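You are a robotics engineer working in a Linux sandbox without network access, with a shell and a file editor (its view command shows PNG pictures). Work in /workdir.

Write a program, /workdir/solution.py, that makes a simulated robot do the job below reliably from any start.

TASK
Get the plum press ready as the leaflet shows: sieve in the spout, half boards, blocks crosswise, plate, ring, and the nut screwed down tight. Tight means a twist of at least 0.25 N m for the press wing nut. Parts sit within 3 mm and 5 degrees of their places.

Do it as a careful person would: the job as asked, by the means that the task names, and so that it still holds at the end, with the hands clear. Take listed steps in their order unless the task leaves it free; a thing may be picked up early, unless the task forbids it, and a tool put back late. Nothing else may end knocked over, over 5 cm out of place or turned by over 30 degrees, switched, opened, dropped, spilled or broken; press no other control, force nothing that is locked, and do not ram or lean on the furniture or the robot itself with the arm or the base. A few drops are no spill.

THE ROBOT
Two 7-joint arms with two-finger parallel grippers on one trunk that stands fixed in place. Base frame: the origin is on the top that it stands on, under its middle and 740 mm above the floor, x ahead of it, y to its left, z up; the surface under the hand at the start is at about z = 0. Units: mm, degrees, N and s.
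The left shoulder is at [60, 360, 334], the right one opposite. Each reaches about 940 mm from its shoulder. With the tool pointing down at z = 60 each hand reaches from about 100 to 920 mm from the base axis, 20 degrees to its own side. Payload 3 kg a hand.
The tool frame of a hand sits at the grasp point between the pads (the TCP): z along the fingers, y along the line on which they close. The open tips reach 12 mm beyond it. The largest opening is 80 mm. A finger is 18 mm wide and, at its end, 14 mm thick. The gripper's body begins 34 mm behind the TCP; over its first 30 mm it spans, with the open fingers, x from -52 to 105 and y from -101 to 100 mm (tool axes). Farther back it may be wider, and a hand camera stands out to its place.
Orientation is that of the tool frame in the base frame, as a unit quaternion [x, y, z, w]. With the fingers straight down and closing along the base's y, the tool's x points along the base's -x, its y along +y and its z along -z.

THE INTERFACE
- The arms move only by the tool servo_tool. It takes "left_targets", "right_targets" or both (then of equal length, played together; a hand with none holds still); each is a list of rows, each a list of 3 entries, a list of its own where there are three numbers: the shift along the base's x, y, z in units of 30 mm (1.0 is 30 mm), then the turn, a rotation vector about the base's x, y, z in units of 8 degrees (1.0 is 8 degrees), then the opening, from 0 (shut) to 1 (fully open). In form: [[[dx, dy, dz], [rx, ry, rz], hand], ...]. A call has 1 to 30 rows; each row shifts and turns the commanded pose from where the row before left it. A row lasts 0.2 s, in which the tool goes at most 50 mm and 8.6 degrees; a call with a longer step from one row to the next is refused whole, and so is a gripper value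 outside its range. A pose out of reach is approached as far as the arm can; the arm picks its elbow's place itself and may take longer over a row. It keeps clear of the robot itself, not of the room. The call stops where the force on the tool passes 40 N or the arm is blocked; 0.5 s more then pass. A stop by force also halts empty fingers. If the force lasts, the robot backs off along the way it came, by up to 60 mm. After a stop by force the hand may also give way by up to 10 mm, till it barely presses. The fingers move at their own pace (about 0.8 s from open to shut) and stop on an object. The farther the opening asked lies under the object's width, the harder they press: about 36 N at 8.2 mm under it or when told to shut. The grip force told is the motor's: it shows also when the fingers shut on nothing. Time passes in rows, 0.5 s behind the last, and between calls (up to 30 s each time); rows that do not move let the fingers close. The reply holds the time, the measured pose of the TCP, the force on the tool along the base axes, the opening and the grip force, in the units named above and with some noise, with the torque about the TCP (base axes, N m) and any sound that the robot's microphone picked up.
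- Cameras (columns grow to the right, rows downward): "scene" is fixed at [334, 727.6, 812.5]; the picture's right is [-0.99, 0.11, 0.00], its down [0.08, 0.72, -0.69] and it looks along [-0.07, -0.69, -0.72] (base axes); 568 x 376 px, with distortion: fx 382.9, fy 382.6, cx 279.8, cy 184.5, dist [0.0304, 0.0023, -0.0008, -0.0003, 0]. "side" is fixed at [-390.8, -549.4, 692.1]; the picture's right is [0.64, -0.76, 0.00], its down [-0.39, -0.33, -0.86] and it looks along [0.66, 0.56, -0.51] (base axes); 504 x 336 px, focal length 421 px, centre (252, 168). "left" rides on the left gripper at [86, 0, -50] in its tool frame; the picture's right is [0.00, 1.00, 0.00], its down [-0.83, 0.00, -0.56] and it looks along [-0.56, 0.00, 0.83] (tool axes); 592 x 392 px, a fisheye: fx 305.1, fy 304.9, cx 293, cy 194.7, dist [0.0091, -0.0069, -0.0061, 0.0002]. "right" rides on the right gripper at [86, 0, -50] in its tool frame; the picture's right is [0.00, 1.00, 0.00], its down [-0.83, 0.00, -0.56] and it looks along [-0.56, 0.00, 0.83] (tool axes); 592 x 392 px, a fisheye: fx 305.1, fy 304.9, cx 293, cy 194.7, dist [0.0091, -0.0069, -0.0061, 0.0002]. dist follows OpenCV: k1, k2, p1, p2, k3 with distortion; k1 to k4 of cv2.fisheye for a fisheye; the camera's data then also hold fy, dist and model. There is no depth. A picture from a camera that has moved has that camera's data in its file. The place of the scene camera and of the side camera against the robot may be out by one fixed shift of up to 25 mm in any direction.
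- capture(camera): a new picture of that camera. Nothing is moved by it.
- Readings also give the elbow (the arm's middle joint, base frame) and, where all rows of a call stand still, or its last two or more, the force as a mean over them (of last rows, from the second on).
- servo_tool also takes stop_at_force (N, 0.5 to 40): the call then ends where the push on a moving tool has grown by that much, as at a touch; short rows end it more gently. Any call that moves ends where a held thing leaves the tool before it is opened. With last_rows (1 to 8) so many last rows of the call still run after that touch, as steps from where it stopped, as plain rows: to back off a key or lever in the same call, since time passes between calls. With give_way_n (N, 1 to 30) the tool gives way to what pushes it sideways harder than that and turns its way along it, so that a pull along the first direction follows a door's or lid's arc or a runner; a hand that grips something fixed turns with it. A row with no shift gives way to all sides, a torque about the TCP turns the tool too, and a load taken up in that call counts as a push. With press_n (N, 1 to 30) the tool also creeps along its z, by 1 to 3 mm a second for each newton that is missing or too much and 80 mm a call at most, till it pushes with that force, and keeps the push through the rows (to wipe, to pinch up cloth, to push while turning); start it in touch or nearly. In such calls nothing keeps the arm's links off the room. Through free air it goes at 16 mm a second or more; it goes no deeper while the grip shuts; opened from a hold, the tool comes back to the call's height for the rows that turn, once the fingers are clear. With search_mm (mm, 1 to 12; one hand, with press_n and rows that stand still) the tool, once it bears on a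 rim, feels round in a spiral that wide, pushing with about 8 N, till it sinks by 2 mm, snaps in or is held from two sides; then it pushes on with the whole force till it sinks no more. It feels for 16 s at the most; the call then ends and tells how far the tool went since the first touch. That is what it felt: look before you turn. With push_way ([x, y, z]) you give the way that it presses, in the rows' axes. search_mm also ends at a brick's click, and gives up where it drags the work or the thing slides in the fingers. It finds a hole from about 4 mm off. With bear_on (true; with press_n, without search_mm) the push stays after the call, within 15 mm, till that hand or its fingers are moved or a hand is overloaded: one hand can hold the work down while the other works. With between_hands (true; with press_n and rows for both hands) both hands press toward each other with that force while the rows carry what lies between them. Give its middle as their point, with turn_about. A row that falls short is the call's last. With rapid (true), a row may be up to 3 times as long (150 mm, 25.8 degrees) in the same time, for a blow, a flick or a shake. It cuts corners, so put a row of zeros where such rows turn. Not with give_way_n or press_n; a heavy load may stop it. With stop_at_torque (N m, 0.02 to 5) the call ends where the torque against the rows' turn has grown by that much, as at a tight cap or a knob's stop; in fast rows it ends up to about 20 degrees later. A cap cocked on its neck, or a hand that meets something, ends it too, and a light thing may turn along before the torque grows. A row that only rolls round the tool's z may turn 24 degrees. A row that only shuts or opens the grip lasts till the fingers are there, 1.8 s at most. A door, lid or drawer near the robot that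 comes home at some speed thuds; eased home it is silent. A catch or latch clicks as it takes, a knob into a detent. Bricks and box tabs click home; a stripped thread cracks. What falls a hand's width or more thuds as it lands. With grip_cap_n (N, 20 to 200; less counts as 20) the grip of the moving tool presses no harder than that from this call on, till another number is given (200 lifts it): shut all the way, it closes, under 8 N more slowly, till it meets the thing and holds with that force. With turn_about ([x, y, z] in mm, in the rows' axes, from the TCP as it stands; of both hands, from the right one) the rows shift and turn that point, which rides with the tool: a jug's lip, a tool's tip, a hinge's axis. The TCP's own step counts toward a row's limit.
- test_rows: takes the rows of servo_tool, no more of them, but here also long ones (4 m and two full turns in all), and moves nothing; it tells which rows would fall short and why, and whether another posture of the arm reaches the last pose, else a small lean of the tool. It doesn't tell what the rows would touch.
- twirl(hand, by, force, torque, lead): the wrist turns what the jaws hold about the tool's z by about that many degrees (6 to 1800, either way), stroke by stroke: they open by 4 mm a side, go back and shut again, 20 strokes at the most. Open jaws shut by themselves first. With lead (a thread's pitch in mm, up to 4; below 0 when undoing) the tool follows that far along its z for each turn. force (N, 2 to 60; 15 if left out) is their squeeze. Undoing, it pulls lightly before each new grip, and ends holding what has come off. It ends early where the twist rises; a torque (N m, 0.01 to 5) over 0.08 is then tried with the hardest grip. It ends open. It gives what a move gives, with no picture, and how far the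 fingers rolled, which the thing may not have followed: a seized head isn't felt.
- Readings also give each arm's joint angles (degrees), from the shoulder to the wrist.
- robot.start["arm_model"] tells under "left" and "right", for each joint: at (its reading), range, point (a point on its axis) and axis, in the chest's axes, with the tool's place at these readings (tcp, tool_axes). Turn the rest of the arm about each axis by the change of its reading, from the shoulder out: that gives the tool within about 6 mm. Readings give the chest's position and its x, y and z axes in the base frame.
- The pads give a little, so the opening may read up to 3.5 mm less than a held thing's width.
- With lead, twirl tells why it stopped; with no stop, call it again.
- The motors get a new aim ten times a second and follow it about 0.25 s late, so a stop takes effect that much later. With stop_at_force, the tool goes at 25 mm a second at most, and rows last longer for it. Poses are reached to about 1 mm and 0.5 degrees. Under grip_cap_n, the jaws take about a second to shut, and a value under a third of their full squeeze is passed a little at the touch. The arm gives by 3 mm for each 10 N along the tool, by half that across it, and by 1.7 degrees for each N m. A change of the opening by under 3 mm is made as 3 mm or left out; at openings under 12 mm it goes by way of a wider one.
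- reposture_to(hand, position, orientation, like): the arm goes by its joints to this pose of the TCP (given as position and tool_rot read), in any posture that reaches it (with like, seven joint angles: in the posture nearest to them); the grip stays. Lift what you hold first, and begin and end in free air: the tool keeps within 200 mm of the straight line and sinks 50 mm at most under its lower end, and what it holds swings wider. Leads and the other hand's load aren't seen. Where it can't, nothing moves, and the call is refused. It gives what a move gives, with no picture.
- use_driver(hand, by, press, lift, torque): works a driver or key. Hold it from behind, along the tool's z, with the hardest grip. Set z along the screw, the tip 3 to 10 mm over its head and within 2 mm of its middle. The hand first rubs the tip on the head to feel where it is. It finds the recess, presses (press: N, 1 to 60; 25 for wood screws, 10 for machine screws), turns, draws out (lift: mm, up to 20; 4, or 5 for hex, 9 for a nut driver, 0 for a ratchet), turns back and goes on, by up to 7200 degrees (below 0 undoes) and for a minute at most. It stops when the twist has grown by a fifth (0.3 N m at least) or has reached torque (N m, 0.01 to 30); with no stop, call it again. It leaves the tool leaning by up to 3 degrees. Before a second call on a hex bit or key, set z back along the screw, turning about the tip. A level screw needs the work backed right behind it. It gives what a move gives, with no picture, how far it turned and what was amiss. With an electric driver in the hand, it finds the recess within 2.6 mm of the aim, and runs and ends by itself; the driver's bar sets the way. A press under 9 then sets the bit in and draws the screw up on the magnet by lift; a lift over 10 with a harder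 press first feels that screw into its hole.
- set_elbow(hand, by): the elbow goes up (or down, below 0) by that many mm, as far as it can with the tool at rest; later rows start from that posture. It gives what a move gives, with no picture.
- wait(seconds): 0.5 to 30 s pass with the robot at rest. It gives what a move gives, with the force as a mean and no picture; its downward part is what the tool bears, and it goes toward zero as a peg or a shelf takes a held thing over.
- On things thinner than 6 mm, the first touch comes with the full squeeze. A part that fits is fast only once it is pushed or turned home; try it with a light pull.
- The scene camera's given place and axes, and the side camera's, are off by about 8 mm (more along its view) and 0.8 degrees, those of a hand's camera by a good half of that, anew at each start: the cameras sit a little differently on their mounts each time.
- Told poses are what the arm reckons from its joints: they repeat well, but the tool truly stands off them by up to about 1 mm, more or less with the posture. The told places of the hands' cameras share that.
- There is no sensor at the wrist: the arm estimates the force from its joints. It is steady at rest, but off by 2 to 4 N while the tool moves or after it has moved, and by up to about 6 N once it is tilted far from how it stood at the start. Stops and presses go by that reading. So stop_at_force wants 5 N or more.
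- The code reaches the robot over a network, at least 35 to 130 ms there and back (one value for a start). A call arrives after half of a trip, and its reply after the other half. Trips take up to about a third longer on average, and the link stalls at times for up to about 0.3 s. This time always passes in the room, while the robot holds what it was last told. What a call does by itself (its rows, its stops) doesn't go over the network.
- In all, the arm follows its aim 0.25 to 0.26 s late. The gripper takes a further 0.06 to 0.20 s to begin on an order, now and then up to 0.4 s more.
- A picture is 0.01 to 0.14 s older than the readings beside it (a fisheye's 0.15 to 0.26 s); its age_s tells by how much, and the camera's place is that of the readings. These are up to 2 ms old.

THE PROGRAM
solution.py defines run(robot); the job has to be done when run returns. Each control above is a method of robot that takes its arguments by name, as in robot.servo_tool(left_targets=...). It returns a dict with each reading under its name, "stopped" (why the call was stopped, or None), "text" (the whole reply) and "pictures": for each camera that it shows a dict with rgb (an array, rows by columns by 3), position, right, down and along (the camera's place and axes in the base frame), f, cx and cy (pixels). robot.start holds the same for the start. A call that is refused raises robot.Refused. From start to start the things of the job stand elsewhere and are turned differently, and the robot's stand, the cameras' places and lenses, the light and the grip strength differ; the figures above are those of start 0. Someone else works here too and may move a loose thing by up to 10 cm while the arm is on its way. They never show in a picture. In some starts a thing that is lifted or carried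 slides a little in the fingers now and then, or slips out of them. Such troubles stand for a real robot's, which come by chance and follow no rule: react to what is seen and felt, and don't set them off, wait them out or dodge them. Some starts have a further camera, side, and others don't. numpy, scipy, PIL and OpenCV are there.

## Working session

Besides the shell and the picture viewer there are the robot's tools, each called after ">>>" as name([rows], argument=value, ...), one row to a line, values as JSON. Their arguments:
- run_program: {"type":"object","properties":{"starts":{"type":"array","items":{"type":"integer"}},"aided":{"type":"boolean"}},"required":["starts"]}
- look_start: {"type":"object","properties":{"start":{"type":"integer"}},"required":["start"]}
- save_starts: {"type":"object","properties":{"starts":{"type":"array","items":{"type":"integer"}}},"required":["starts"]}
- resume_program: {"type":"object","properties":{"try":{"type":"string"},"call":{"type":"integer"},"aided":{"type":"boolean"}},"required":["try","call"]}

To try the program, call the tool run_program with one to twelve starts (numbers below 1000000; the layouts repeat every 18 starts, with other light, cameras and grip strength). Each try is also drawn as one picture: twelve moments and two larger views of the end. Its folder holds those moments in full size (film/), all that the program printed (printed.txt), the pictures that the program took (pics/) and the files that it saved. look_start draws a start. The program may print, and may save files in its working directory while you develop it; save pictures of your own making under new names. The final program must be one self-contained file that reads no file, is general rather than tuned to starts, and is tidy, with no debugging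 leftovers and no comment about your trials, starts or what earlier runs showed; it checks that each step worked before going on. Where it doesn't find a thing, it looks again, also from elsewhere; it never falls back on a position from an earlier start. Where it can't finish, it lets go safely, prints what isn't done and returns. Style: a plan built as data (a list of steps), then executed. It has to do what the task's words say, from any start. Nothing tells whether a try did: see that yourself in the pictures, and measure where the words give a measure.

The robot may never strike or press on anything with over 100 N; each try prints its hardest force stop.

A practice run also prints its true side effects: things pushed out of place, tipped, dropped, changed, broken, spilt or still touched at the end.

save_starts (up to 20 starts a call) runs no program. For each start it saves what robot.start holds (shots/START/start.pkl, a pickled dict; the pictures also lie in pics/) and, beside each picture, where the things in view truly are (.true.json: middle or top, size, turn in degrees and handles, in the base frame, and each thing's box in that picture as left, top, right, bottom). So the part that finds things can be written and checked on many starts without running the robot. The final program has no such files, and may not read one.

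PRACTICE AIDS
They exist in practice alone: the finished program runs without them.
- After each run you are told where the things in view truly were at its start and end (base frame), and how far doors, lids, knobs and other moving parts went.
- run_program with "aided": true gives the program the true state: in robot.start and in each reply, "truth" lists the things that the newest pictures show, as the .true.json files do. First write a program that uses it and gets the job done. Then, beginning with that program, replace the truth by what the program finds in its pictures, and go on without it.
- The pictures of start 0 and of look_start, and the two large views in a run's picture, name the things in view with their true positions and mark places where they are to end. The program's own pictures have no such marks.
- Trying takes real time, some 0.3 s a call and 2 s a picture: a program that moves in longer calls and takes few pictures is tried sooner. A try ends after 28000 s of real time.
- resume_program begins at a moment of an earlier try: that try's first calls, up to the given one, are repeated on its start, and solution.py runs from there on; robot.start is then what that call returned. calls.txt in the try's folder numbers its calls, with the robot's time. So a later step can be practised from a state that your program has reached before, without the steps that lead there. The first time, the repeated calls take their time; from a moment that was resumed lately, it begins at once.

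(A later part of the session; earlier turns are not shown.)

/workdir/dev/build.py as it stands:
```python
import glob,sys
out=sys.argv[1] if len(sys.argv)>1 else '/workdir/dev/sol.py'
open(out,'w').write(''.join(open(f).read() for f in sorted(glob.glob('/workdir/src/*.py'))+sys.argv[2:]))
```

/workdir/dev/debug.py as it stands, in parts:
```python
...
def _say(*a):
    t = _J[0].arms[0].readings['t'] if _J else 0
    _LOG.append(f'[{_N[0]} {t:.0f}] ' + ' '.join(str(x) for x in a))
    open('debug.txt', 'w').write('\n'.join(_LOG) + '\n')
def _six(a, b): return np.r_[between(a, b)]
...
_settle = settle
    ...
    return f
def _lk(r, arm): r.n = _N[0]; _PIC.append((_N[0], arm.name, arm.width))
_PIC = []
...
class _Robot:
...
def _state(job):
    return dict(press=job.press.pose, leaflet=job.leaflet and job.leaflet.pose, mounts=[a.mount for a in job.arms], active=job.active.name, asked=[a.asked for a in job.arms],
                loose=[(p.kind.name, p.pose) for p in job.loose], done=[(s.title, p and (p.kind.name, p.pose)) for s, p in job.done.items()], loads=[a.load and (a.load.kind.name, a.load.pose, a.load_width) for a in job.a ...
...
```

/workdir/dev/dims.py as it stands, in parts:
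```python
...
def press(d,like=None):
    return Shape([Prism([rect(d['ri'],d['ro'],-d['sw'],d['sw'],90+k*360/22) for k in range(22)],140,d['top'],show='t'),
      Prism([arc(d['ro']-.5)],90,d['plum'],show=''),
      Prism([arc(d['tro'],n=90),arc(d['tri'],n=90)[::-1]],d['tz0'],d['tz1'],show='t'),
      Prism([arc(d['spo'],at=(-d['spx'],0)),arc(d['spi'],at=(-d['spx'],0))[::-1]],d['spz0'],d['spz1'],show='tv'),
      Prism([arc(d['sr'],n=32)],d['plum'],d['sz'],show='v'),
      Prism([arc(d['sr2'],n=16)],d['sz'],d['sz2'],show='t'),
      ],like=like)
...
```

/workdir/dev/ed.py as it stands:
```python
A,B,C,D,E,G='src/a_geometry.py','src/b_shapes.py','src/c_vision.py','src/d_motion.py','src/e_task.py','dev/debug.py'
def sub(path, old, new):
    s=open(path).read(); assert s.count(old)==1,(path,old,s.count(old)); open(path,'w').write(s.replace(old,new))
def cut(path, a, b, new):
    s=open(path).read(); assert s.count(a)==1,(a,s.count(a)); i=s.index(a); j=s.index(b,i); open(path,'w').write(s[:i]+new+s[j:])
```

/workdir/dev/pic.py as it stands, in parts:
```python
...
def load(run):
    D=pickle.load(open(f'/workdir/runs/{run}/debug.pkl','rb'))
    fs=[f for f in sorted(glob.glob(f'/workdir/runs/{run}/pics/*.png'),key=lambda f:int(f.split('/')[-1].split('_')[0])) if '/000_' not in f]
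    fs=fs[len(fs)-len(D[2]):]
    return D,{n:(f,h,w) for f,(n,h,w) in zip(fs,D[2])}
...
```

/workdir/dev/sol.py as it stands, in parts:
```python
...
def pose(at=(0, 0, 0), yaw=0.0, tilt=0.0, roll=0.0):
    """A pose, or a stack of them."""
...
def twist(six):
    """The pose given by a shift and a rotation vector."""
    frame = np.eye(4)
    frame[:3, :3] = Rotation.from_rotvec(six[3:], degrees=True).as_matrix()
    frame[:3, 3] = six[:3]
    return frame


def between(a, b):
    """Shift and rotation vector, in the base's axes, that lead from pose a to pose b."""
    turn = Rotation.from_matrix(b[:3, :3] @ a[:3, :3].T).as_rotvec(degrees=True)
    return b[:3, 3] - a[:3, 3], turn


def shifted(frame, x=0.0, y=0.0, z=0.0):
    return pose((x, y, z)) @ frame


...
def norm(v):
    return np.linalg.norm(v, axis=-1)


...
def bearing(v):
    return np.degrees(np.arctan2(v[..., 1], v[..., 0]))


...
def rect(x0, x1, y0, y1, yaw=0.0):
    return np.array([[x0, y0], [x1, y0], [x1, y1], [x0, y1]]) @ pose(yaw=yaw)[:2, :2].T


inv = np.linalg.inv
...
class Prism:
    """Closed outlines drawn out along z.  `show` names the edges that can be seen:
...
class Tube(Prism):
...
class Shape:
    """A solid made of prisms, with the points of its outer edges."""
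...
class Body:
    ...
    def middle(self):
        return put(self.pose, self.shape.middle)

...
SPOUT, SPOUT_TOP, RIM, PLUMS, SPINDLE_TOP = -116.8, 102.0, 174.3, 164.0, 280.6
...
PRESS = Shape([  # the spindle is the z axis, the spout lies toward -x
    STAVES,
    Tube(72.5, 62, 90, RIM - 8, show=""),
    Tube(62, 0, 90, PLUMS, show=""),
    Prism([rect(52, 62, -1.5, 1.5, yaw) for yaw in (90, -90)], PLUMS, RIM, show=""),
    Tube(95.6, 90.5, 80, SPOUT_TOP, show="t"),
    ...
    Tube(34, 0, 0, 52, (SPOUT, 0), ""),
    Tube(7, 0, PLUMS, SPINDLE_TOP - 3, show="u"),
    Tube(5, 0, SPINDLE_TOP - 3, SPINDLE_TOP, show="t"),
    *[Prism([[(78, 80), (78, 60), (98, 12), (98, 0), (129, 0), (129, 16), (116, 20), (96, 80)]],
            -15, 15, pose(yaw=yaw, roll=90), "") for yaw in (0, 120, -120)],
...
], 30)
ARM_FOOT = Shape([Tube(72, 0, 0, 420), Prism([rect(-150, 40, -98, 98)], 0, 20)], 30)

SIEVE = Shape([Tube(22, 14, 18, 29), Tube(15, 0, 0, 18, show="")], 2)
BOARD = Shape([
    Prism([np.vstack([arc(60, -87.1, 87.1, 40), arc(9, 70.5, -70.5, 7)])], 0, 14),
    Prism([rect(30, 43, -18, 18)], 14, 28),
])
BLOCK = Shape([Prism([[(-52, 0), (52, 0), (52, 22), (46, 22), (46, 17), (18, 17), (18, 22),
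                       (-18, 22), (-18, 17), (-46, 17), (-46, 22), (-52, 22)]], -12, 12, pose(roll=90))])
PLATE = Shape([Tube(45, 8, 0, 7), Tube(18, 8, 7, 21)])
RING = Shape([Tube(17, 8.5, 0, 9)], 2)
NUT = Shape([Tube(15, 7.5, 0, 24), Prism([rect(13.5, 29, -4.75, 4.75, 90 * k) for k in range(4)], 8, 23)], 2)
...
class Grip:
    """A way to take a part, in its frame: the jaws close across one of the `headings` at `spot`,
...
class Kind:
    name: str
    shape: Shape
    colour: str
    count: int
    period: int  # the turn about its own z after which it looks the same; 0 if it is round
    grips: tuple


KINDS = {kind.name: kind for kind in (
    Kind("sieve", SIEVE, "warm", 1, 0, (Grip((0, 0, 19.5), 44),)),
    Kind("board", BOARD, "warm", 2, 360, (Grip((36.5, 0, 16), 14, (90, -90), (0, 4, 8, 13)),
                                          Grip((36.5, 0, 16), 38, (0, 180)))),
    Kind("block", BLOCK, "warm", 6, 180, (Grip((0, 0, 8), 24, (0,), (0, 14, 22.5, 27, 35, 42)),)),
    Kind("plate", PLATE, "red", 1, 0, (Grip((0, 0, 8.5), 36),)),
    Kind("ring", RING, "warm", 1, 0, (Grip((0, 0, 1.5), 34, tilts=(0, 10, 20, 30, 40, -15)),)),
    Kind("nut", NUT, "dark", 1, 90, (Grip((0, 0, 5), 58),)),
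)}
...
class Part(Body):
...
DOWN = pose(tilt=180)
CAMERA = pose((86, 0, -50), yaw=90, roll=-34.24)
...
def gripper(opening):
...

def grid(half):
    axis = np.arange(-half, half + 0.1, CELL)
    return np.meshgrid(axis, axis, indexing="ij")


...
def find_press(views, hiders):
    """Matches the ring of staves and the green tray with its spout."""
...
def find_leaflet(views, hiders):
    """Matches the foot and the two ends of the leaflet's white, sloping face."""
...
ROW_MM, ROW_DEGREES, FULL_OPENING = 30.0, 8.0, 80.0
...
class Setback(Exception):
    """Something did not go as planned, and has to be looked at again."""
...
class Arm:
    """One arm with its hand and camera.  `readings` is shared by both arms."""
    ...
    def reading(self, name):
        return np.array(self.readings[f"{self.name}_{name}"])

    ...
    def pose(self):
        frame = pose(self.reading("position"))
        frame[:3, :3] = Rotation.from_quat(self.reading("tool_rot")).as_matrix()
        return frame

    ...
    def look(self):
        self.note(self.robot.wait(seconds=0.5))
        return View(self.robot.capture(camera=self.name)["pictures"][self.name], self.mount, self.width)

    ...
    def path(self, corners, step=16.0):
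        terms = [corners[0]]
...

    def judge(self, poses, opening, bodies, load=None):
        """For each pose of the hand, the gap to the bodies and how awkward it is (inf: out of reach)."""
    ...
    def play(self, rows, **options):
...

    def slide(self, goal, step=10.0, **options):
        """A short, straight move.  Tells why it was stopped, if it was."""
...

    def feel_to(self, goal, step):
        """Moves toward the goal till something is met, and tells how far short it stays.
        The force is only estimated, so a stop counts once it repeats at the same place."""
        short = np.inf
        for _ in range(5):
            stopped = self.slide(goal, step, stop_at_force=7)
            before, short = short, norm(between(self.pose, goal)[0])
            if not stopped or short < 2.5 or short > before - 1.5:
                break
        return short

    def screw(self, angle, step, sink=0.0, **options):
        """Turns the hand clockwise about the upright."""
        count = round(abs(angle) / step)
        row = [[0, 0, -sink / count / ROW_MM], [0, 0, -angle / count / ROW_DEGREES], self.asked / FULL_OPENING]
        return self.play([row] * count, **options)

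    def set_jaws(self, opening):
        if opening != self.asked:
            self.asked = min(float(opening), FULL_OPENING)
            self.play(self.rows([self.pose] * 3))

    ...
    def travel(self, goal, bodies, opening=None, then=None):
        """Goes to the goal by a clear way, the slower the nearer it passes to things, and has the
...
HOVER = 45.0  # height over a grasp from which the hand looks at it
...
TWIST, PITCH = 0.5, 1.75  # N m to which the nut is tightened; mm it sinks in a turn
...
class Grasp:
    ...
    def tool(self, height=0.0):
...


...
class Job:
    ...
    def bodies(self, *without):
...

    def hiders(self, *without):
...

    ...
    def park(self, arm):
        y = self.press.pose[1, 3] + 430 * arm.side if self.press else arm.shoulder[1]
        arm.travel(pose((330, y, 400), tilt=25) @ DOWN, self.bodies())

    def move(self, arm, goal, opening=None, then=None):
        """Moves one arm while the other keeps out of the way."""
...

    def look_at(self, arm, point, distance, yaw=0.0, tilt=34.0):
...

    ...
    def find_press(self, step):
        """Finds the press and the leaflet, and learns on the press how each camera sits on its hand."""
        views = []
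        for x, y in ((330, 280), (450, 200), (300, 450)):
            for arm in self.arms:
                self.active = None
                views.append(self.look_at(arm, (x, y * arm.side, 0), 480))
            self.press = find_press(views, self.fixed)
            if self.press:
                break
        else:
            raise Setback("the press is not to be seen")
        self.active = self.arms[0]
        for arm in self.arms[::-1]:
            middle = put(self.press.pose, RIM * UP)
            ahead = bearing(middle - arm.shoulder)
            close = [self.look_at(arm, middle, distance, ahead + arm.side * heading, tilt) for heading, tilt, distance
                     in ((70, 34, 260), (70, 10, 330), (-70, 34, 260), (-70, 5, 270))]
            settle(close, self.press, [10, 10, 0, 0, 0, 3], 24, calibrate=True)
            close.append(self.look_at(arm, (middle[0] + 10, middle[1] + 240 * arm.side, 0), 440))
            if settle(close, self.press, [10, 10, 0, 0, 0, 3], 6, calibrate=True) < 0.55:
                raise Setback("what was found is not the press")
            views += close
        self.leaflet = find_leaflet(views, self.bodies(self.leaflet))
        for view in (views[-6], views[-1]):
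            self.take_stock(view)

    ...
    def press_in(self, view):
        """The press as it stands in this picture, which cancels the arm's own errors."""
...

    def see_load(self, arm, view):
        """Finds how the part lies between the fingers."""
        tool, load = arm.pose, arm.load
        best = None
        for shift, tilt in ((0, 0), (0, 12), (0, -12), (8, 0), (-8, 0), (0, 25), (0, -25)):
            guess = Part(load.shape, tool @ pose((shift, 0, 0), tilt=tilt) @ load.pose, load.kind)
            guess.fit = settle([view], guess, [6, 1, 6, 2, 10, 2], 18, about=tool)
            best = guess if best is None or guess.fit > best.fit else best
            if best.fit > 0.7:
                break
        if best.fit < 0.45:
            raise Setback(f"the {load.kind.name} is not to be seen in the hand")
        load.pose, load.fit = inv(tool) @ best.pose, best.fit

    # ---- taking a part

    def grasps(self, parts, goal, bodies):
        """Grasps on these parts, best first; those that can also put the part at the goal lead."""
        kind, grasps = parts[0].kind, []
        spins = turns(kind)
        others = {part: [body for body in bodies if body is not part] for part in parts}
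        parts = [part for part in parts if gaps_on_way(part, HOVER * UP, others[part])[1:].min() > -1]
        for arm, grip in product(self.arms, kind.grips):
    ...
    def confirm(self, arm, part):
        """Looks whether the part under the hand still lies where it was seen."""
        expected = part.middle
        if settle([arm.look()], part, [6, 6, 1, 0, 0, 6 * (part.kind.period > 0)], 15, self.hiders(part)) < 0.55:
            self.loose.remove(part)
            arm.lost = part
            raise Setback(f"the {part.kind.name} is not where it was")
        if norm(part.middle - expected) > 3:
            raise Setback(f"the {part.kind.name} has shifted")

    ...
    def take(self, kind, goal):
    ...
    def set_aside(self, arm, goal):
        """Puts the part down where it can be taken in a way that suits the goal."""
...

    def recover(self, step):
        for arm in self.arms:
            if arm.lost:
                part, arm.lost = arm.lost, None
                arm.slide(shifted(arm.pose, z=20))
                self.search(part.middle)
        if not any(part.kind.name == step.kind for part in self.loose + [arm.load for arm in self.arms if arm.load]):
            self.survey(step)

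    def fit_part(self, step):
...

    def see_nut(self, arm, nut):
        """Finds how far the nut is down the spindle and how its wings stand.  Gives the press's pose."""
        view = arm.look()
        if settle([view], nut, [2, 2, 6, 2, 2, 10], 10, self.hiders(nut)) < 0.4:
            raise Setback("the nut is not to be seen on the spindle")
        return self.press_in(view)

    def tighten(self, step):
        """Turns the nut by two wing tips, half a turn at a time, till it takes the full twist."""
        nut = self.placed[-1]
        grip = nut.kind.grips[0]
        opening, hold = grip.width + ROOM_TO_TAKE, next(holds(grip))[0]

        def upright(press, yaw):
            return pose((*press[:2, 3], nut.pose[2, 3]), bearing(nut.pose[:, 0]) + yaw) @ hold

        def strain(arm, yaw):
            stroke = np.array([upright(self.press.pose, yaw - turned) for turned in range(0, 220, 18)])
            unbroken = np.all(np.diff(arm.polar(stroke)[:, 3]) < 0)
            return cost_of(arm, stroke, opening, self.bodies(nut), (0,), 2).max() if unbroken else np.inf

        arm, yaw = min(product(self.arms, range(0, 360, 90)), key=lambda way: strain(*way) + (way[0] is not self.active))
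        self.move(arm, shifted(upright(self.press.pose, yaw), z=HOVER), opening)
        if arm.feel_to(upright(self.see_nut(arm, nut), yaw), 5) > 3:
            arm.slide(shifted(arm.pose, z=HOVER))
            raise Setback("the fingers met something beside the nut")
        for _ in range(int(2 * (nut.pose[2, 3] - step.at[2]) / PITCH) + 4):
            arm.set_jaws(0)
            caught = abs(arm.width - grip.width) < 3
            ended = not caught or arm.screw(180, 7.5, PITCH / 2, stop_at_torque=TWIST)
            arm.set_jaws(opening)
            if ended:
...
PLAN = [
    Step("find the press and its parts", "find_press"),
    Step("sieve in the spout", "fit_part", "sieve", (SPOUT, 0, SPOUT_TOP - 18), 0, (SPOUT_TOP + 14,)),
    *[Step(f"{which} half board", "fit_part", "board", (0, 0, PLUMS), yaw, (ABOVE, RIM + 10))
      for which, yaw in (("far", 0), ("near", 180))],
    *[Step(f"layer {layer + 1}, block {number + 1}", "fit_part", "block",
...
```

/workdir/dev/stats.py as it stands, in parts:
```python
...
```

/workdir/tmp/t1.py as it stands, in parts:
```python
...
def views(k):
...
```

```bash
cd /workdir
python - <<'E'
exec(open('dev/ed.py').read())
sub(B,'''    Tube(7, 0, PLUMS, SPINDLE_TOP - 3, show="u"),
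    Tube(5, 0, SPINDLE_TOP - 3, SPINDLE_TOP, show="t"),
''','''    Tube(7, 0, PLUMS, SPINDLE_TOP - 3, show="tu"),
    Tube(4, 0, SPINDLE_TOP - 3, SPINDLE_TOP, show=""),
''')
sub(B,'''ARM_FOOT =''','''WALLS = Shape([Prism([rect(470, 500, -800, 800), rect(-600, 460, -800, -770)], 0, 1200)], 200)  # from the press
ARM_FOOT =''')
sub(B,'''    grips: tuple

''','''    sharp: float  # the share of its edges that a picture shows at the least
    grips: tuple

''')
for k,v in (('sieve", SIEVE, "warm", 1, 0,',.8),('board", BOARD, "warm", 2, 360,',.72),('block", BLOCK, "warm", 6, 180,',.8),('plate", PLATE, "red", 1, 0,',.72),('ring", RING, "warm", 1, 0,',.58),('nut", NUT, "dark", 1, 90,',.58)):
    sub(B,k,k+f' {v},')
sub(B,'''                                          Grip((36.5''','''                                                Grip((36.5''')
sub(C,'''def grid(half):''','''def best_of(views, body, guesses, slack, sweep, hiders=(), about=None, enough=1.0):
    """Settles the body from one guessed pose after another, and leaves it at the best."""
    best = (-1, body.pose)
    for guess in guesses:
        body.pose = guess
        best = max(best, (settle(views, body, slack, sweep, hiders, about), body.pose), key=lambda found: found[0])
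        if best[0] > enough:
            break
    fit, body.pose = best
    return fit


def grid(half):''')
sub(E,'''            close.append(self.look_at(arm, (middle[0] + 10''','''            guesses = [self.press.pose @ pose(yaw=yaw) for yaw in range(-8, 9, 2)]
            best_of(close, self.press, guesses, [2, 2, 0, 0, 0, 1], 0, about=self.press.pose)
            close.append(self.look_at(arm, (middle[0] + 10''')
sub(E,'''        self.leaflet = find_leaflet(''','''        self.fixed.append(Body(WALLS, pose(self.press.pose[:3, 3])))
        self.leaflet = find_leaflet(''')
sub(E,'''        y = self.press.pose[1, 3] + 430 * arm.side if self.press else arm.shoulder[1]
        arm.travel(pose((330, y, 400), tilt=25) @ DOWN, self.bodies())''','''        y = self.press.pose[1, 3] + 540 * arm.side if self.press else arm.shoulder[1]
        arm.travel(pose((330, y, 400), tilt=20) @ DOWN, self.bodies())''')
cut(E,'''        tool, load = arm.pose, arm.load
        best = None''','''    # ---- taking a part''','''        tool, load = arm.pose, arm.load
        slips = sorted(product(range(-18, 19, 6), (0,), (-6, 0, 6), (0,), range(-36, 37, 9), (0,)), key=norm)
        part = Part(load.shape, tool @ load.pose, load.kind)
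        fit = best_of([view], part, [tool @ twist(slip) @ load.pose for slip in slips],
                      [6, 1, 6, 2, 10, 2], 18, about=tool, enough=load.kind.sharp)
        if fit < 0.75 * load.kind.sharp:
            raise Setback(f"the {load.kind.name} is not to be seen in the hand")
        load.pose = inv(tool) @ part.pose

''')
sub(E,'''self.hiders(part)) < 0.55:''','''self.hiders(part)) < 0.9 * part.kind.sharp:''')
cut(D,'''        short = np.inf
''','''    def screw(''','''        short, unloaded = np.inf, self.reading("wrist_force")
        for _ in range(6):
            stopped = self.slide(goal, step, stop_at_force=7)
            before, short = short, norm(between(self.pose, goal)[0])
            if not stopped or short < 2.5 or short > before - 1.5:
                break
            goal = shifted(goal, *np.clip(0.12 * (self.reading("wrist_force") - unloaded)[:2], -0.8, 0.8))
        return short

''')
sub(D,'''        The force is only estimated, so a stop counts once it repeats at the same place."""''','''        After a stop it yields a little to the side; the stop counts once it repeats at the same place."""''')
cut(D,'''    def screw(''','''    def set_jaws''','''    def screw(self, angle, step, **options):
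        """Turns the hand clockwise about the upright."""
        count = round(abs(angle) / step)
        row = [[0, 0, 0], [0, 0, -angle / count / ROW_DEGREES], self.asked / FULL_OPENING]
        return self.play([row] * count, **options)

''')
cut(E,'''    def see_nut(''','''    def tighten(''','''    def see_nut(self, arm, nut):
        """Finds how far the nut is down the spindle and how its wings stand.  Gives the press's pose."""
        view = arm.look()
        guesses = [shifted(nut.pose, z=z) @ pose(yaw=yaw)
                   for z in (0, -4, 4, -8, 8, -12) for yaw in (0, 15, -15, 30, -30, 45)]
        if best_of([view], nut, guesses, [2, 2, 4, 2, 2, 10], 10, self.hiders(nut), enough=nut.kind.sharp) < 0.45:
            raise Setback("the nut is not to be seen on the spindle")
        return self.press_in(view)

''')
cut(E,'''        if arm.feel_to(upright(self.see_nut''','''        felt = ''','''        start = upright(self.see_nut(arm, nut), yaw)
        for _ in range(int(2 * (nut.pose[2, 3] - step.at[2]) / PITCH) + 4):
            if arm.feel_to(start, 5) > 3:
                arm.slide(shifted(arm.pose, z=HOVER))
                raise Setback("the fingers met something beside the nut")
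            arm.set_jaws(0)
            caught = abs(arm.width - grip.width) < 3
            ended = not caught or arm.screw(180, 7.5, stop_at_torque=TWIST)
            arm.set_jaws(opening)
            if ended:
                break
            arm.screw(-180, 22.5)
            start = shifted(start, z=-PITCH / 2)
''')
sub(E,'''    def recover(self, step):''','''    def view_cross(self, spot):
        """Five pictures straight down on a spot, a little apart from each other."""
        cross = [(0, 0), (50, 0), (0, 50), (-50, 0), (0, -50)]
        options = []
        for arm, z, yaw in product(self.arms, (320, 380, 440), range(0, 360, 30)):
            tools = np.array([pose((*spot[:2], z), yaw) @ pose((x + 35, y, 0), tilt=34) @ DOWN @ pose(-CAMERA[:3, 3])
                              for x, y in cross])
            gap, strain = arm.judge(tools, FULL_OPENING, self.bodies())
            if gap.min() > 35 and np.isfinite(strain).all():
                options.append((strain.max() + z / 60 + (arm is not self.active), arm, tools))
        for _, arm, tools in sorted(options, key=lambda option: option[0])[:6]:
            try:
                return [self.move(arm, tool, FULL_OPENING) or arm.look() for tool in tools]
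            except NoWay:
                continue
        return []

    def recover(self, step):''')
E
cat > dev/exp_drops.py <<'E'

# ---- data set of drops: normal flow up to step K, then every part is dropped at a random moment
_rng = np.random.default_rng()
_DROPS = []
class _Dropped(Exception): pass
_play = Arm.play
_MODE = {'k': None, 'armed': None}
def _play2(arm, rows, **o):
    if arm.load and _MODE['armed'] and len(rows) > 5 and not o:
        lo, hi = _MODE['armed']; _MODE['armed'] = None
        cutat = max(1, int(len(rows) * _rng.uniform(lo, hi)))
        rows = rows[:cutat] + [[r[0], r[1], (arm.width + 25) / 80 if arm.width < 55 else 1] for r in (rows[cutat:] + [[[0, 0, 0], [0, 0, 0], 0]] * 3)[:3]]
        load, arm.load = arm.load, None; arm.asked = rows[-1][2] * 80
        _play(arm, rows[-30:] if False else rows)
        raise _Dropped(arm, Part(load.shape, arm.pose @ load.pose, load.kind))
    return _play(arm, rows, **o)
Arm.play = _play2
_deliver = Job.deliver
_NAME = {'sieve': 'sieve', 'board': 'board', 'block': 'block', 'plate': 'plate', 'ring': 'ring', 'nut': 'nut'}
def _truth(job):
    seen = {}
    for n, t in _TR[-6:]:
        for e in t: seen[(e['name'], tuple(np.round(np.array(e['centre']) / 4)))] = e
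    return list(seen.values())
def _drop_one(job, step, span):
    kind = KINDS[step.kind]
    arm = next((a for a in job.arms if a.load), None) or job.take(kind, job.press.pose @ pose(step.at, step.yaw))
    _MODE['armed'] = span
    try:
        _deliver(job, arm, step); _MODE['armed'] = None
        job.set_aside(arm, job.press.pose @ pose(step.at, step.yaw)); return
    except _Dropped as d: lost = d.args[1]
    _MODE['armed'] = None
    _say('DROPPED', kind.name, lost.middle)
    arm.slide(shifted(arm.pose, z=30))
    on_press = norm((lost.middle - job.press.pose[:3, 3])[:2]) < 110
    spot = job.press.pose[:3, 3] if on_press else lost.middle
    for again in range(2):
        st = _state(job); vs = job.view_cross(spot)
        job.robot.capture(camera='scene')
        new = [e for e in _truth(job) if kind.name in e['name'] and all(norm(b.middle - e['centre']) > 8 for b in job.loose + job.placed + _GONE)]
        _say('  CROSS', spot, [(e['centre'], e['tilt']) for e in new])
        _DROPS.append(dict(kind=kind.name, lost=lost.pose, spot=spot, pics=[v.n for v in vs], state=st, new=new, truth=_truth(job), gone=[g.middle for g in _GONE]))
        _pickle.dump(_DROPS, open('drops.pkl', 'wb'))
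        if not new or norm((new[0]['centre'] - spot)[:2]) < 110: break
        spot = np.array(new[0]['centre'])
    for e in new:
        g = Body(Shape([Tube(0.5 * max(e['size']) if kind.name != 'block' else 30, 0, -15, 15, show='')] + [Tube(3, 0, -1, 1)]), pose(e['centre'])); _GONE.append(g); job.fixed.append(g)
_GONE = []
def run(robot):
    robot = _Robot(robot); job = Job(robot); job.find_press(PLAN[0]); job.done[PLAN[0]] = None
    K = int(_rng.choice([1, 2, 3, 4, 5, 6, 7, 8, 9, 10, 11, 12], p=np.array([.5, 1.5, 1.5, 2, 2, 2, 2, 1.5, 1.5, 1, .5, .5]) / 16.5)); _say('K', K)
    try:
        for i, step in enumerate(PLAN[1:13], 1):
            for attempt in range(3):
                try:
                    if i < K: job.done[step] = job.fit_part(step)
                    else: _drop_one(job, step, (0.8, 1.0) if i == K else (0.1, 0.7))
                    break
                except (Setback, robot.Refused, _Quit) as e:
                    _say('SETBACK', repr(e)); _MODE['armed'] = None
                    for a in job.arms: a.lost = None
            if job.arms[0].readings['t'] > 700: break
    finally: _say('END cpu', round(_time.process_time())); _pickle.dump((_ST, _STATES, _PIC, _TR), open('debug.pkl', 'wb'))
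E
python - <<'E'
exec(open('dev/ed.py').read())
sub(G,'''def _lk(r, arm)''','''_best_of = best_of
def best_of(views, body, guesses, *a, **k):
    global settle
    p0 = body.pose; keep = settle; cnt = [0]
    def counted(*x, **y): cnt[0] += 1; return _settle(*x, **y)
    settle = counted
    try: f = _best_of(views, body, guesses, *a, **k)
    finally: settle = keep
    nm = body.kind.name if hasattr(body, 'kind') else 'press'
    _say('   fit', nm, 'in hand' if k.get('about') is not None and nm != 'press' else '', f'{f:.2f}', 'moved', _six(p0, body.pose), 'at', body.pose[:3, 3], 'pic', getattr(views[0], 'n', 0), f'best of {cnt[0]}' * (cnt[0] > 1))
    _ST.append((getattr(views[0], 'n', 0), nm, p0, body.pose, f, views[0].mount.copy()))
    return f
def _lk(r, arm)''')
E
python dev/build.py && cat > tmp/t20.py <<'E'
import sys,time; sys.path.insert(0,'/workdir/dev')
from pic import *
np.set_printoptions(precision=1,suppress=True,linewidth=200)
D,P=load('019_start11'); s=[s for s in D[0] if s[1]=='press'][0]
m=s[5]; vs=[view(P[n],m)[0] for n in (14,18,22,26)]
b=Body(PRESS,s[3]); t=time.time()
for y in range(-8,9,2):
    b.pose=s[3]@pose(yaw=y); print(y,round(settle(vs,b,[2,2,0,0,0,1],0,about=s[3]),2),bearing(b.pose[:,0]).round(1))
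print(time.time()-t)
D,P=load('019_start5')
for n in (344,347):
    s=[s for s in D[0] if s[0]==n and s[1]=='block'][0]; v=view(P[n],s[5])[0]; tool=v.gripper.pose; lp=inv(tool)@s[2]
    slips = sorted(product(range(-18, 19, 6), (0,), (-6, 0, 6), (0,), range(-36, 37, 9), (0,)), key=norm)
    part=Part(BLOCK,s[2],KINDS['block']); t=time.time()
    f=best_of([v],part,[tool@twist(x)@lp for x in slips],[6,1,6,2,10,2],18,about=tool,enough=.8); print(f,between(s[2],part.pose),time.time()-t)
for k in (5,6,8,9,10,12,13,14):
    D,P=load(f'019_start{k}'); o=[]
    for n in [s[0] for s in D[0] if s[1]=='plate' and 285<s[3][2,3]<300][:2]:
        pl=[s for s in D[0] if s[0]==n and s[1]=='plate'][-1]; pr=[s for s in D[0] if s[0]==n and s[1]=='press'][0]; v=view(P[n],pr[5])[0]
        st=[x for x in D[1] if x[0]<n][-1][2]
        hid=[Body(PLATE,pl[3])]+[Body(KINDS[e[0]].shape,e[1]) for t,e in st['done'] if e]
        b=Body(PRESS,pr[2]); f=settle([v],b,[2,2,1,0,0,.5],6,hid); print(k,'global',pr[2][:2,3],'old',pr[3][:2,3],round(pr[4],2),'new',b.pose[:2,3],round(f,2))
E
python tmp/t20.py
```

```text
-8 0.72 -12.2
-6 0.72 -12.1
-4 0.68 -4.5
-2 0.74 -4.0
0 0.73 -4.0
2 0.92 0.1
4 0.92 0.1
6 0.92 0.1
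8 0.73 4.0
1.22206449508667
0.8596491228070176 (array([ 0.8, -1. , -3.6]), array([-4.3, -0.3,  0.1])) 0.04081869125366211
0.8508771929824561 (array([ 0.2,  2.5, -4.8]), array([-0.1, -0. , -0. ])) 0.042966604232788086
5 global [350.3  -0. ] old [350.   1.] 0.86 new [350.   1.] 0.83
5 global [350.3  -0. ] old [349.8   0.8] 0.87 new [349.8   0.8] 0.87
6 global [349.5 150.2] old [349.5 150.7] 0.68 new [351. 150.] 0.84
6 global [349.5 150.2] old [349.6 150.8] 0.7 new [351.2 149.9] 0.83
8 global [349.9 -49.5] old [349.2 -50.3] 0.92 new [349.2 -50.3] 0.87
8 global [349.9 -49.5] old [349.4 -50.2] 0.86 new [349.4 -50.3] 0.89
9 global [349. -50.] old [349.4 -50.7] 0.87 new [349.4 -50.5] 0.86
9 global [349. -50.] old [349.4 -50.7] 0.86 new [349.4 -50.6] 0.87
10 global [350.3   0.1] old [348.4   1.6] 0.53 new [350.1   0.8] 0.97
10 global [350.3   0.1] old [350.3   0.9] 0.77 new [350.2   0.9] 0.94
13 global [351.3 -49.6] old [351.1 -48.7] 0.55 new [349.6 -49.6] 0.7
13 global [351.3 -49.6] old [351.1 -48.8] 0.45 new [349.6 -49.7] 0.77
14 global [349.2 150.8] old [349.4 154.6] 0.63 new [348.8 149.9] 0.85
14 global [349.2 150.8] old [348.5 150.2] 0.86 new [348.6 150.2] 0.86
```

```bash
cd /workdir && sed -i 's/for yaw in range(-8, 9, 2)\]/for yaw in range(-12, 13, 2)]/' src/e_task.py && python dev/build.py && python dev/build.py solution.py dev/debug.py dev/exp_drops.py && python -c "import solution"
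```

```text
(no output)
```

>>> run_program(starts=[0,1,2,3,4,7,15,16,17,11], aided=true)

```text
start 0: the program ran to its end; ended at 673 s after 468 calls; force stops 0; side effects: none; picture: runs/020_start0/film.png
truly, at the start (base frame, mm): half board middle [169.0, -170.0, 14.0], turned -71.0 degrees; half board middle [388.0, -116.0, 14.0], turned -73.0 degrees; notched block middle [140.0, 132.0, 11.0], turned 33.0 degrees; notched block middle [231.0, 238.0, 11.0], turned 0.0 degrees; notched block middle [224.0, 303.0, 11.0], turned 9.0 degrees; notched block middle [288.0, 172.0, 11.0], turned -15.0 degrees; notched block middle [354.0, 246.0, 11.0], turned 3.0 degrees; notched block middle [347.0, 301.0, 11.0], turned 3.0 degrees; pressure plate middle [230.0, -385.0, 11.0], turned -112.0 degrees; thrust ring middle [248.0, -282.0, 5.0], turned -82.0 degrees; juice sieve middle [291.0, -204.0, 15.0], turned -81.0 degrees; press wing nut middle [515.0, -136.0, 12.0], turned -83.0 degrees; press leaflet middle [569.0, 227.0, 133.0], turned -104.0 degrees
truly, at the end (base frame, mm): half board middle [268.0, 1.0, 178.0], turned 89.0 degrees; half board middle [331.0, -1.0, 178.0], turned -90.0 degrees; notched block middle [184.0, 182.0, 12.0], turned 19.0 degrees; notched block middle [268.0, 0.0, 206.0], turned -90.0 degrees; notched block middle [300.0, 32.0, 189.0], turned 0.0 degrees; notched block middle [316.0, -34.0, 225.0], turned -175.0 degrees; notched block middle [332.0, -1.0, 206.0], turned -90.0 degrees; notched block middle [299.0, -33.0, 189.0], turned 0.0 degrees; pressure plate middle [297.0, -333.0, 11.0], turned -77.0 degrees; thrust ring middle [288.0, -252.0, 5.0], turned -83.0 degrees; juice sieve middle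 [183.0, 1.0, 99.0], turned 85.0 degrees; press wing nut middle [410.0, -53.0, 12.0], turned -41.0 degrees; enamel beaker middle [183.0, 0.0, 26.0], turned -90.0 degrees; press leaflet middle [569.0, 227.0, 133.0], turned -104.0 degrees

start 1: the program ran to its end; ended at 735 s after 515 calls; force stops 0; side effects: press ring was dropped, not set down; press plate was dropped, not set down; press nut was dropped, not set down; picture: runs/020_start1/film.png
truly, at the start (base frame, mm): half board middle [170.0, 10.0, 14.0], turned -79.0 degrees; half board middle [373.0, -56.0, 14.0], turned -99.0 degrees; notched block middle [169.0, 235.0, 11.0], turned 12.0 degrees; notched block middle [278.0, 324.0, 11.0], turned 33.0 degrees; notched block middle [182.0, 456.0, 11.0], turned -1.0 degrees; notched block middle [411.0, 310.0, 11.0], turned -42.0 degrees; notched block middle [403.0, 391.0, 11.0], turned 7.0 degrees; notched block middle [382.0, 478.0, 11.0], turned 0.0 degrees; pressure plate middle [174.0, -208.0, 11.0], turned -59.0 degrees; thrust ring middle [429.0, -202.0, 5.0], turned -99.0 degrees; juice sieve middle [585.0, -20.0, 15.0], turned -70.0 degrees; press wing nut middle [459.0, 45.0, 12.0], turned -94.0 degrees; press leaflet middle [590.0, 341.0, 133.0], turned -90.0 degrees
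truly, at the end (base frame, mm): half board middle [154.0, -85.0, 14.0], turned -72.0 degrees; half board middle [381.0, 149.0, 178.0], turned -90.0 degrees; notched block middle [120.0, 116.0, 11.0], turned 4.0 degrees; notched block middle [316.0, 148.0, 206.0], turned -92.0 degrees; notched block middle [348.0, 119.0, 189.0], turned -1.0 degrees; notched block middle [400.0, 435.0, 11.0], turned -43.0 degrees; notched block middle [378.0, 149.0, 210.0], turned -94.0 degrees; notched block middle [348.0, 182.0, 189.0], turned 0.0 degrees; pressure plate middle [304.0, 7.0, 14.0], turned -47.0 degrees; thrust ring middle [442.0, -143.0, 5.0], turned -94.0 degrees; juice sieve middle [233.0, 150.0, 99.0], turned 35.0 degrees; press wing nut middle [451.0, 60.0, 12.0], turned -89.0 degrees; enamel beaker middle [233.0, 150.0, 26.0], turned -90.0 degrees; press leaflet middle [590.0, 341.0, 133.0], turned -90.0 degrees

start 2: the program ran to its end; ended at 689 s after 459 calls; force stops 0; side effects: none; picture: runs/020_start2/film.png
truly, at the start (base frame, mm): half board middle [216.0, -247.0, 14.0], turned -80.0 degrees; half board middle [347.0, -150.0, 14.0], turned -103.0 degrees; notched block middle [138.0, 115.0, 11.0], turned 19.0 degrees; notched block middle [162.0, 200.0, 11.0], turned 7.0 degrees; notched block middle [192.0, 292.0, 11.0], turned 41.0 degrees; notched block middle [339.0, 105.0, 11.0], turned 4.0 degrees; notched block middle [332.0, 220.0, 11.0], turned -13.0 degrees; notched block middle [423.0, 291.0, 11.0], turned 4.0 degrees; pressure plate middle [241.0, -381.0, 11.0], turned -84.0 degrees; thrust ring middle [345.0, -370.0, 5.0], turned -110.0 degrees; juice sieve middle [513.0, -247.0, 15.0], turned -117.0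 degrees; press wing nut middle [473.0, -110.0, 12.0], turned -107.0 degrees; press leaflet middle [611.0, 182.0, 133.0], turned -90.0 degrees
truly, at the end (base frame, mm): half board middle [332.0, 0.0, 178.0], turned -90.0 degrees; half board middle [349.0, -148.0, 14.0], turned -103.0 degrees; notched block middle [267.0, 0.0, 205.0], turned 90.0 degrees; notched block middle [168.0, 209.0, 11.0], turned 16.0 degrees; notched block middle [331.0, 0.0, 207.0], turned -90.0 degrees; notched block middle [299.0, -32.0, 223.0], turned 0.0 degrees; notched block middle [300.0, -31.0, 189.0], turned 180.0 degrees; notched block middle [300.0, 31.0, 189.0], turned 0.0 degrees; pressure plate middle [300.0, 0.0, 242.0], turned 6.0 degrees; thrust ring middle [341.0, 115.0, 5.0], turned -82.0 degrees; juice sieve middle [183.0, 1.0, 99.0], turned 34.0 degrees; press wing nut middle [541.0, -97.0, 12.0], turned -58.0 degrees; enamel beaker middle [183.0, 0.0, 26.0], turned -90.0 degrees; press leaflet middle [611.0, 182.0, 133.0], turned -90.0 degrees

start 3: the program ran to its end; ended at 521 s after 478 calls; force stops 0; side effects: press nut was dropped, not set down; press plate was dropped, not set down; press ring was dropped, not set down; picture: runs/020_start3/film.png
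truly, at the start (base frame, mm): half board middle [218.0, -268.0, 14.0], turned -60.0 degrees; half board middle [362.0, -184.0, 14.0], turned -113.0 degrees; notched block middle [251.0, 105.0, 11.0], turned -26.0 degrees; notched block middle [219.0, 198.0, 11.0], turned -9.0 degrees; notched block middle [199.0, 273.0, 11.0], turned -1.0 degrees; notched block middle [433.0, 126.0, 11.0], turned -4.0 degrees; notched block middle [346.0, 189.0, 11.0], turned 20.0 degrees; notched block middle [358.0, 293.0, 11.0], turned 24.0 degrees; pressure plate middle [276.0, -448.0, 11.0], turned -113.0 degrees; thrust ring middle [382.0, -362.0, 5.0], turned -63.0 degrees; juice sieve middle [472.0, -276.0, 15.0], turned -125.0 degrees; press wing nut middle [500.0, -180.0, 12.0], turned -101.0 degrees; press leaflet middle [651.0, 182.0, 133.0], turned -74.0 degrees
truly, at the end (base frame, mm): half board middle [381.0, -51.0, 178.0], turned -90.0 degrees; half board middle [333.0, -258.0, 14.0], turned -113.0 degrees; notched block middle [250.0, 103.0, 11.0], turned -27.0 degrees; notched block middle [221.0, 186.0, 11.0], turned 2.0 degrees; notched block middle [224.0, 245.0, 11.0], turned 1.0 degrees; notched block middle [496.0, 165.0, 12.0], turned 134.0 degrees; notched block middle [358.0, 180.0, 11.0], turned 29.0 degrees; notched block middle [349.0, -82.0, 189.0], turned 0.0 degrees; pressure plate middle [286.0, -444.0, 11.0], turned -113.0 degrees; thrust ring middle [404.0, -268.0, 5.0], turned -59.0 degrees; juice sieve middle [233.0, -50.0, 99.0], turned 10.0 degrees; press wing nut middle [514.0, -176.0, 12.0], turned -102.0 degrees; enamel beaker middle [233.0, -50.0, 26.0], turned -90.0 degrees

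start 4: the program ran to its end; ended at 563 s after 401 calls; force stops 0; side effects: press ring was dropped, not set down; press nut was dropped, not set down; press plate was dropped, not set down; picture: runs/020_start4/film.png
truly, at the start (base frame, mm): half board middle [230.0, -96.0, 14.0], turned -126.0 degrees; half board middle [402.0, -123.0, 14.0], turned -99.0 degrees; notched block middle [271.0, 218.0, 11.0], turned 25.0 degrees; notched block middle [252.0, 302.0, 11.0], turned -4.0 degrees; notched block middle [284.0, 395.0, 11.0], turned -31.0 degrees; notched block middle [497.0, 121.0, 11.0], turned 18.0 degrees; notched block middle [419.0, 213.0, 11.0], turned -7.0 degrees; notched block middle [426.0, 364.0, 11.0], turned 23.0 degrees; pressure plate middle [218.0, -278.0, 11.0], turned -95.0 degrees; thrust ring middle [434.0, -306.0, 5.0], turned -57.0 degrees; juice sieve middle [510.0, -222.0, 15.0], turned -93.0 degrees; press wing nut middle [530.0, -105.0, 12.0], turned -54.0 degrees; press leaflet middle [632.0, 393.0, 133.0], turned -98.0 degrees
truly, at the end (base frame, mm): half board middle [319.0, 51.0, 178.0], turned 89.0 degrees; half board middle [381.0, 49.0, 178.0], turned -90.0 degrees; notched block middle [317.0, 49.0, 206.0], turned -90.0 degrees; notched block middle [252.0, 307.0, 11.0], turned -4.0 degrees; notched block middle [350.0, 18.0, 189.0], turned 0.0 degrees; notched block middle [362.0, 430.0, 11.0], turned 88.0 degrees; notched block middle [382.0, 50.0, 206.0], turned -90.0 degrees; notched block middle [349.0, 82.0, 189.0], turned 0.0 degrees; pressure plate middle [259.0, -234.0, 11.0], turned -95.0 degrees; thrust ring middle [399.0, -20.0, 101.0], turned 0.0 degrees; juice sieve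 middle [425.0, -55.0, 15.0], turned 30.0 degrees; press wing nut middle [531.0, -105.0, 12.0], turned -54.0 degrees; enamel beaker middle [233.0, 50.0, 26.0], turned -90.0 degrees

start 7: the program ran to its end; ended at 667 s after 480 calls; force stops 0; side effects: none; picture: runs/020_start7/film.png
truly, at the start (base frame, mm): half board middle [145.0, 31.0, 14.0], turned -58.0 degrees; half board middle [445.0, 11.0, 14.0], turned -98.0 degrees; notched block middle [187.0, 254.0, 11.0], turned 31.0 degrees; notched block middle [279.0, 337.0, 11.0], turned -15.0 degrees; notched block middle [221.0, 398.0, 11.0], turned -1.0 degrees; notched block middle [409.0, 285.0, 11.0], turned -18.0 degrees; notched block middle [384.0, 398.0, 11.0], turned 4.0 degrees; notched block middle [381.0, 483.0, 11.0], turned 19.0 degrees; pressure plate middle [143.0, -163.0, 11.0], turned -78.0 degrees; thrust ring middle [292.0, -139.0, 5.0], turned -108.0 degrees; juice sieve middle [442.0, -154.0, 15.0], turned -89.0 degrees; press wing nut middle [561.0, 98.0, 12.0], turned -94.0 degrees; press leaflet middle [650.0, 465.0, 133.0], turned -102.0 degrees
truly, at the end (base frame, mm): half board middle [319.0, 150.0, 178.0], turned 90.0 degrees; half board middle [381.0, 150.0, 178.0], turned -91.0 degrees; notched block middle [186.0, 190.0, 11.0], turned 72.0 degrees; notched block middle [279.0, 337.0, 11.0], turned -15.0 degrees; notched block middle [254.0, 550.0, 12.0], turned 123.0 degrees; notched block middle [409.0, 284.0, 11.0], turned -17.0 degrees; notched block middle [403.0, 375.0, 12.0], turned 24.0 degrees; notched block middle [347.0, 125.0, 198.0], turned 8.0 degrees; pressure plate middle [259.0, 33.0, 14.0], turned -68.0 degrees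; thrust ring middle [328.0, -56.0, 5.0], turned -108.0 degrees; juice sieve middle [233.0, 150.0, 99.0], turned 30.0 degrees; press wing nut middle [561.0, 98.0, 12.0], turned -94.0 degrees; enamel beaker middle [233.0, 150.0, 26.0], turned -90.0 degrees

start 15: the program ran to its end; ended at 721 s after 492 calls; force stops 0; side effects: none; picture: runs/020_start15/film.png
truly, at the start (base frame, mm): half board middle [198.0, -139.0, 14.0], turned -74.0 degrees; half board middle [320.0, -212.0, 14.0], turned -86.0 degrees; notched block middle [187.0, 139.0, 11.0], turned -17.0 degrees; notched block middle [134.0, 221.0, 11.0], turned 25.0 degrees; notched block middle [276.0, 350.0, 11.0], turned 4.0 degrees; notched block middle [319.0, 138.0, 11.0], turned 22.0 degrees; notched block middle [344.0, 235.0, 11.0], turned 0.0 degrees; notched block middle [317.0, 287.0, 11.0], turned -9.0 degrees; pressure plate middle [207.0, -364.0, 11.0], turned -109.0 degrees; thrust ring middle [353.0, -346.0, 5.0], turned -120.0 degrees; juice sieve middle [473.0, -264.0, 15.0], turned -114.0 degrees; press wing nut middle [419.0, -171.0, 12.0], turned -73.0 degrees; press leaflet middle [582.0, 350.0, 133.0], turned -72.0 degrees
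truly, at the end (base frame, mm): half board middle [199.0, -139.0, 14.0], turned -76.0 degrees; half board middle [320.0, -137.0, 14.0], turned -91.0 degrees; notched block middle [108.0, 125.0, 11.0], turned -58.0 degrees; notched block middle [268.0, 2.0, 197.0], turned -91.0 degrees; notched block middle [300.0, -24.0, 180.0], turned 0.0 degrees; notched block middle [250.0, 420.0, 11.0], turned 37.0 degrees; notched block middle [329.0, 1.0, 195.0], turned -84.0 degrees; notched block middle [325.0, 287.0, 11.0], turned -10.0 degrees; pressure plate middle [300.0, 0.0, 221.0], turned -47.0 degrees; thrust ring middle [321.0, -33.0, 225.0], turned 140.0 degrees; juice sieve middle [183.0, 0.0, 99.0], turned 65.0 degrees; press wing nut middle [449.0, -202.0, 12.0], turned 153.0 degrees; enamel beaker middle [183.0, 0.0, 26.0], turned -90.0 degrees; press leaflet middle [582.0, 350.0, 133.0], turned -72.0 degrees

start 16: the program ran to its end; ended at 669 s after 490 calls; force stops 0; side effects: press plate was dropped, not set down; press nut was dropped, not set down; press ring was dropped, not set down; picture: runs/020_start16/film.png
truly, at the start (base frame, mm): half board middle [66.0, -140.0, 14.0], turned -121.0 degrees; half board middle [441.0, -74.0, 14.0], turned -54.0 degrees; notched block middle [165.0, 85.0, 11.0], turned 0.0 degrees; notched block middle [104.0, 132.0, 11.0], turned 0.0 degrees; notched block middle [154.0, 222.0, 11.0], turned 9.0 degrees; notched block middle [402.0, 176.0, 11.0], turned 3.0 degrees; notched block middle [371.0, 238.0, 11.0], turned 4.0 degrees; notched block middle [308.0, 350.0, 11.0], turned -18.0 degrees; pressure plate middle [206.0, -366.0, 11.0], turned -125.0 degrees; thrust ring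 middle [259.0, -238.0, 5.0], turned -111.0 degrees; juice sieve middle [417.0, -324.0, 15.0], turned -55.0 degrees; press wing nut middle [441.0, -193.0, 12.0], turned -84.0 degrees; press leaflet middle [623.0, 368.0, 133.0], turned -88.0 degrees
truly, at the end (base frame, mm): half board middle [268.0, 0.0, 178.0], turned 90.0 degrees; half board middle [332.0, -1.0, 178.0], turned -91.0 degrees; notched block middle [165.0, 85.0, 11.0], turned 0.0 degrees; notched block middle [362.0, 267.0, 12.0], turned -173.0 degrees; notched block middle [147.0, 186.0, 11.0], turned -9.0 degrees; notched block middle [301.0, 33.0, 189.0], turned -1.0 degrees; notched block middle [412.0, 102.0, 11.0], turned 106.0 degrees; notched block middle [300.0, -32.0, 189.0], turned 0.0 degrees; pressure plate middle [253.0, -369.0, 11.0], turned -111.0 degrees; thrust ring middle [282.0, -254.0, 5.0], turned -114.0 degrees; juice sieve middle [183.0, 0.0, 99.0], turned 125.0 degrees; press wing nut middle [613.0, -264.0, 12.0], turned 142.0 degrees

start 17: the program ran to its end; ended at 594 s after 461 calls; force stops 0; side effects: press ring was dropped, not set down; press nut was dropped, not set down; press plate was dropped, not set down; picture: runs/020_start17/film.png
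truly, at the start (base frame, mm): half board middle [235.0, -282.0, 14.0], turned -82.0 degrees; half board middle [350.0, -213.0, 14.0], turned -104.0 degrees; notched block middle [254.0, 83.0, 11.0], turned 19.0 degrees; notched block middle [180.0, 171.0, 11.0], turned -22.0 degrees; notched block middle [162.0, 261.0, 11.0], turned 10.0 degrees; notched block middle [407.0, 91.0, 11.0], turned 15.0 degrees; notched block middle [379.0, 173.0, 11.0], turned 30.0 degrees; notched block middle [307.0, 281.0, 11.0], turned -4.0 degrees; pressure plate middle [265.0, -425.0, 11.0], turned -102.0 degrees; thrust ring middle [368.0, -335.0, 5.0], turned -124.0 degrees; juice sieve middle [567.0, -257.0, 15.0], turned -79.0 degrees; press wing nut middle [466.0, -229.0, 12.0], turned -61.0 degrees; press leaflet middle [691.0, 193.0, 133.0], turned -87.0 degrees
truly, at the end (base frame, mm): half board middle [382.0, -50.0, 178.0], turned -90.0 degrees; half board middle [318.0, -50.0, 178.0], turned 90.0 degrees; notched block middle [237.0, 112.0, 11.0], turned 41.0 degrees; notched block middle [275.0, 198.0, 11.0], turned -22.0 degrees; notched block middle [24.0, -94.0, 11.0], turned -174.0 degrees; notched block middle [381.0, -50.0, 206.0], turned -90.0 degrees; notched block middle [350.0, -18.0, 189.0], turned 0.0 degrees; notched block middle [350.0, -83.0, 189.0], turned 0.0 degrees; pressure plate middle [295.0, -394.0, 11.0], turned -96.0 degrees; thrust ring middle [362.0, -168.0, 5.0], turned -114.0 degrees; juice sieve middle [233.0, -50.0, 99.0], turned 86.0 degrees; press wing nut middle [396.0, -217.0, 12.0], turned -143.0 degrees; enamel beaker middle [233.0, -50.0, 26.0], turned -90.0 degrees

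start 11: the program ran to its end; ended at 599 s after 414 calls; force stops 0; side effects: press plate was dropped, not set down; press ring was dropped, not set down; press nut was dropped, not set down; picture: runs/020_start11/film.png
truly, at the start (base frame, mm): half board middle [178.0, -275.0, 14.0], turned -87.0 degrees; half board middle [455.0, -330.0, 14.0], turned -98.0 degrees; notched block middle [376.0, -27.0, 11.0], turned 10.0 degrees; notched block middle [212.0, 62.0, 11.0], turned 9.0 degrees; notched block middle [147.0, 118.0, 11.0], turned -4.0 degrees; notched block middle [404.0, 31.0, 11.0], turned -3.0 degrees; notched block middle [282.0, 113.0, 11.0], turned 2.0 degrees; notched block middle [295.0, 198.0, 11.0], turned 36.0 degrees; pressure plate middle [162.0, -485.0, 11.0], turned -74.0 degrees; thrust ring middle [318.0, -483.0, 5.0], turned -114.0 degrees; juice sieve middle [370.0, -392.0, 15.0], turned -75.0 degrees; press wing nut middle [573.0, -261.0, 12.0], turned -69.0 degrees; press leaflet middle [623.0, 27.0, 133.0], turned -90.0 degrees; enamel beaker middle [233.0, -150.0, 26.0], turned -90.0 degrees
truly, at the end (base frame, mm): half board middle [178.0, -275.0, 14.0], turned -87.0 degrees; half board middle [381.0, -151.0, 178.0], turned -90.0 degrees; notched block middle [376.0, -38.0, 11.0], turned 3.0 degrees; notched block middle [353.0, -119.0, 189.0], turned -178.0 degrees; notched block middle [472.0, -13.0, 12.0], turned 61.0 degrees; notched block middle [392.0, 3.0, 11.0], turned 7.0 degrees; notched block middle [349.0, -182.0, 189.0], turned -180.0 degrees; notched block middle [380.0, 176.0, 11.0], turned 34.0 degrees; pressure plate middle [191.0, -504.0, 11.0], turned -84.0 degrees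; thrust ring middle [327.0, -473.0, 5.0], turned -112.0 degrees; juice sieve middle [234.0, -150.0, 99.0], turned 90.0 degrees; press wing nut middle [565.0, -258.0, 12.0], turned -62.0 degrees; enamel beaker middle [233.0, -150.0, 26.0], turned -90.0 degrees; press leaflet middle [623.0, 27.0, 133.0], turned -90.0 degrees
```

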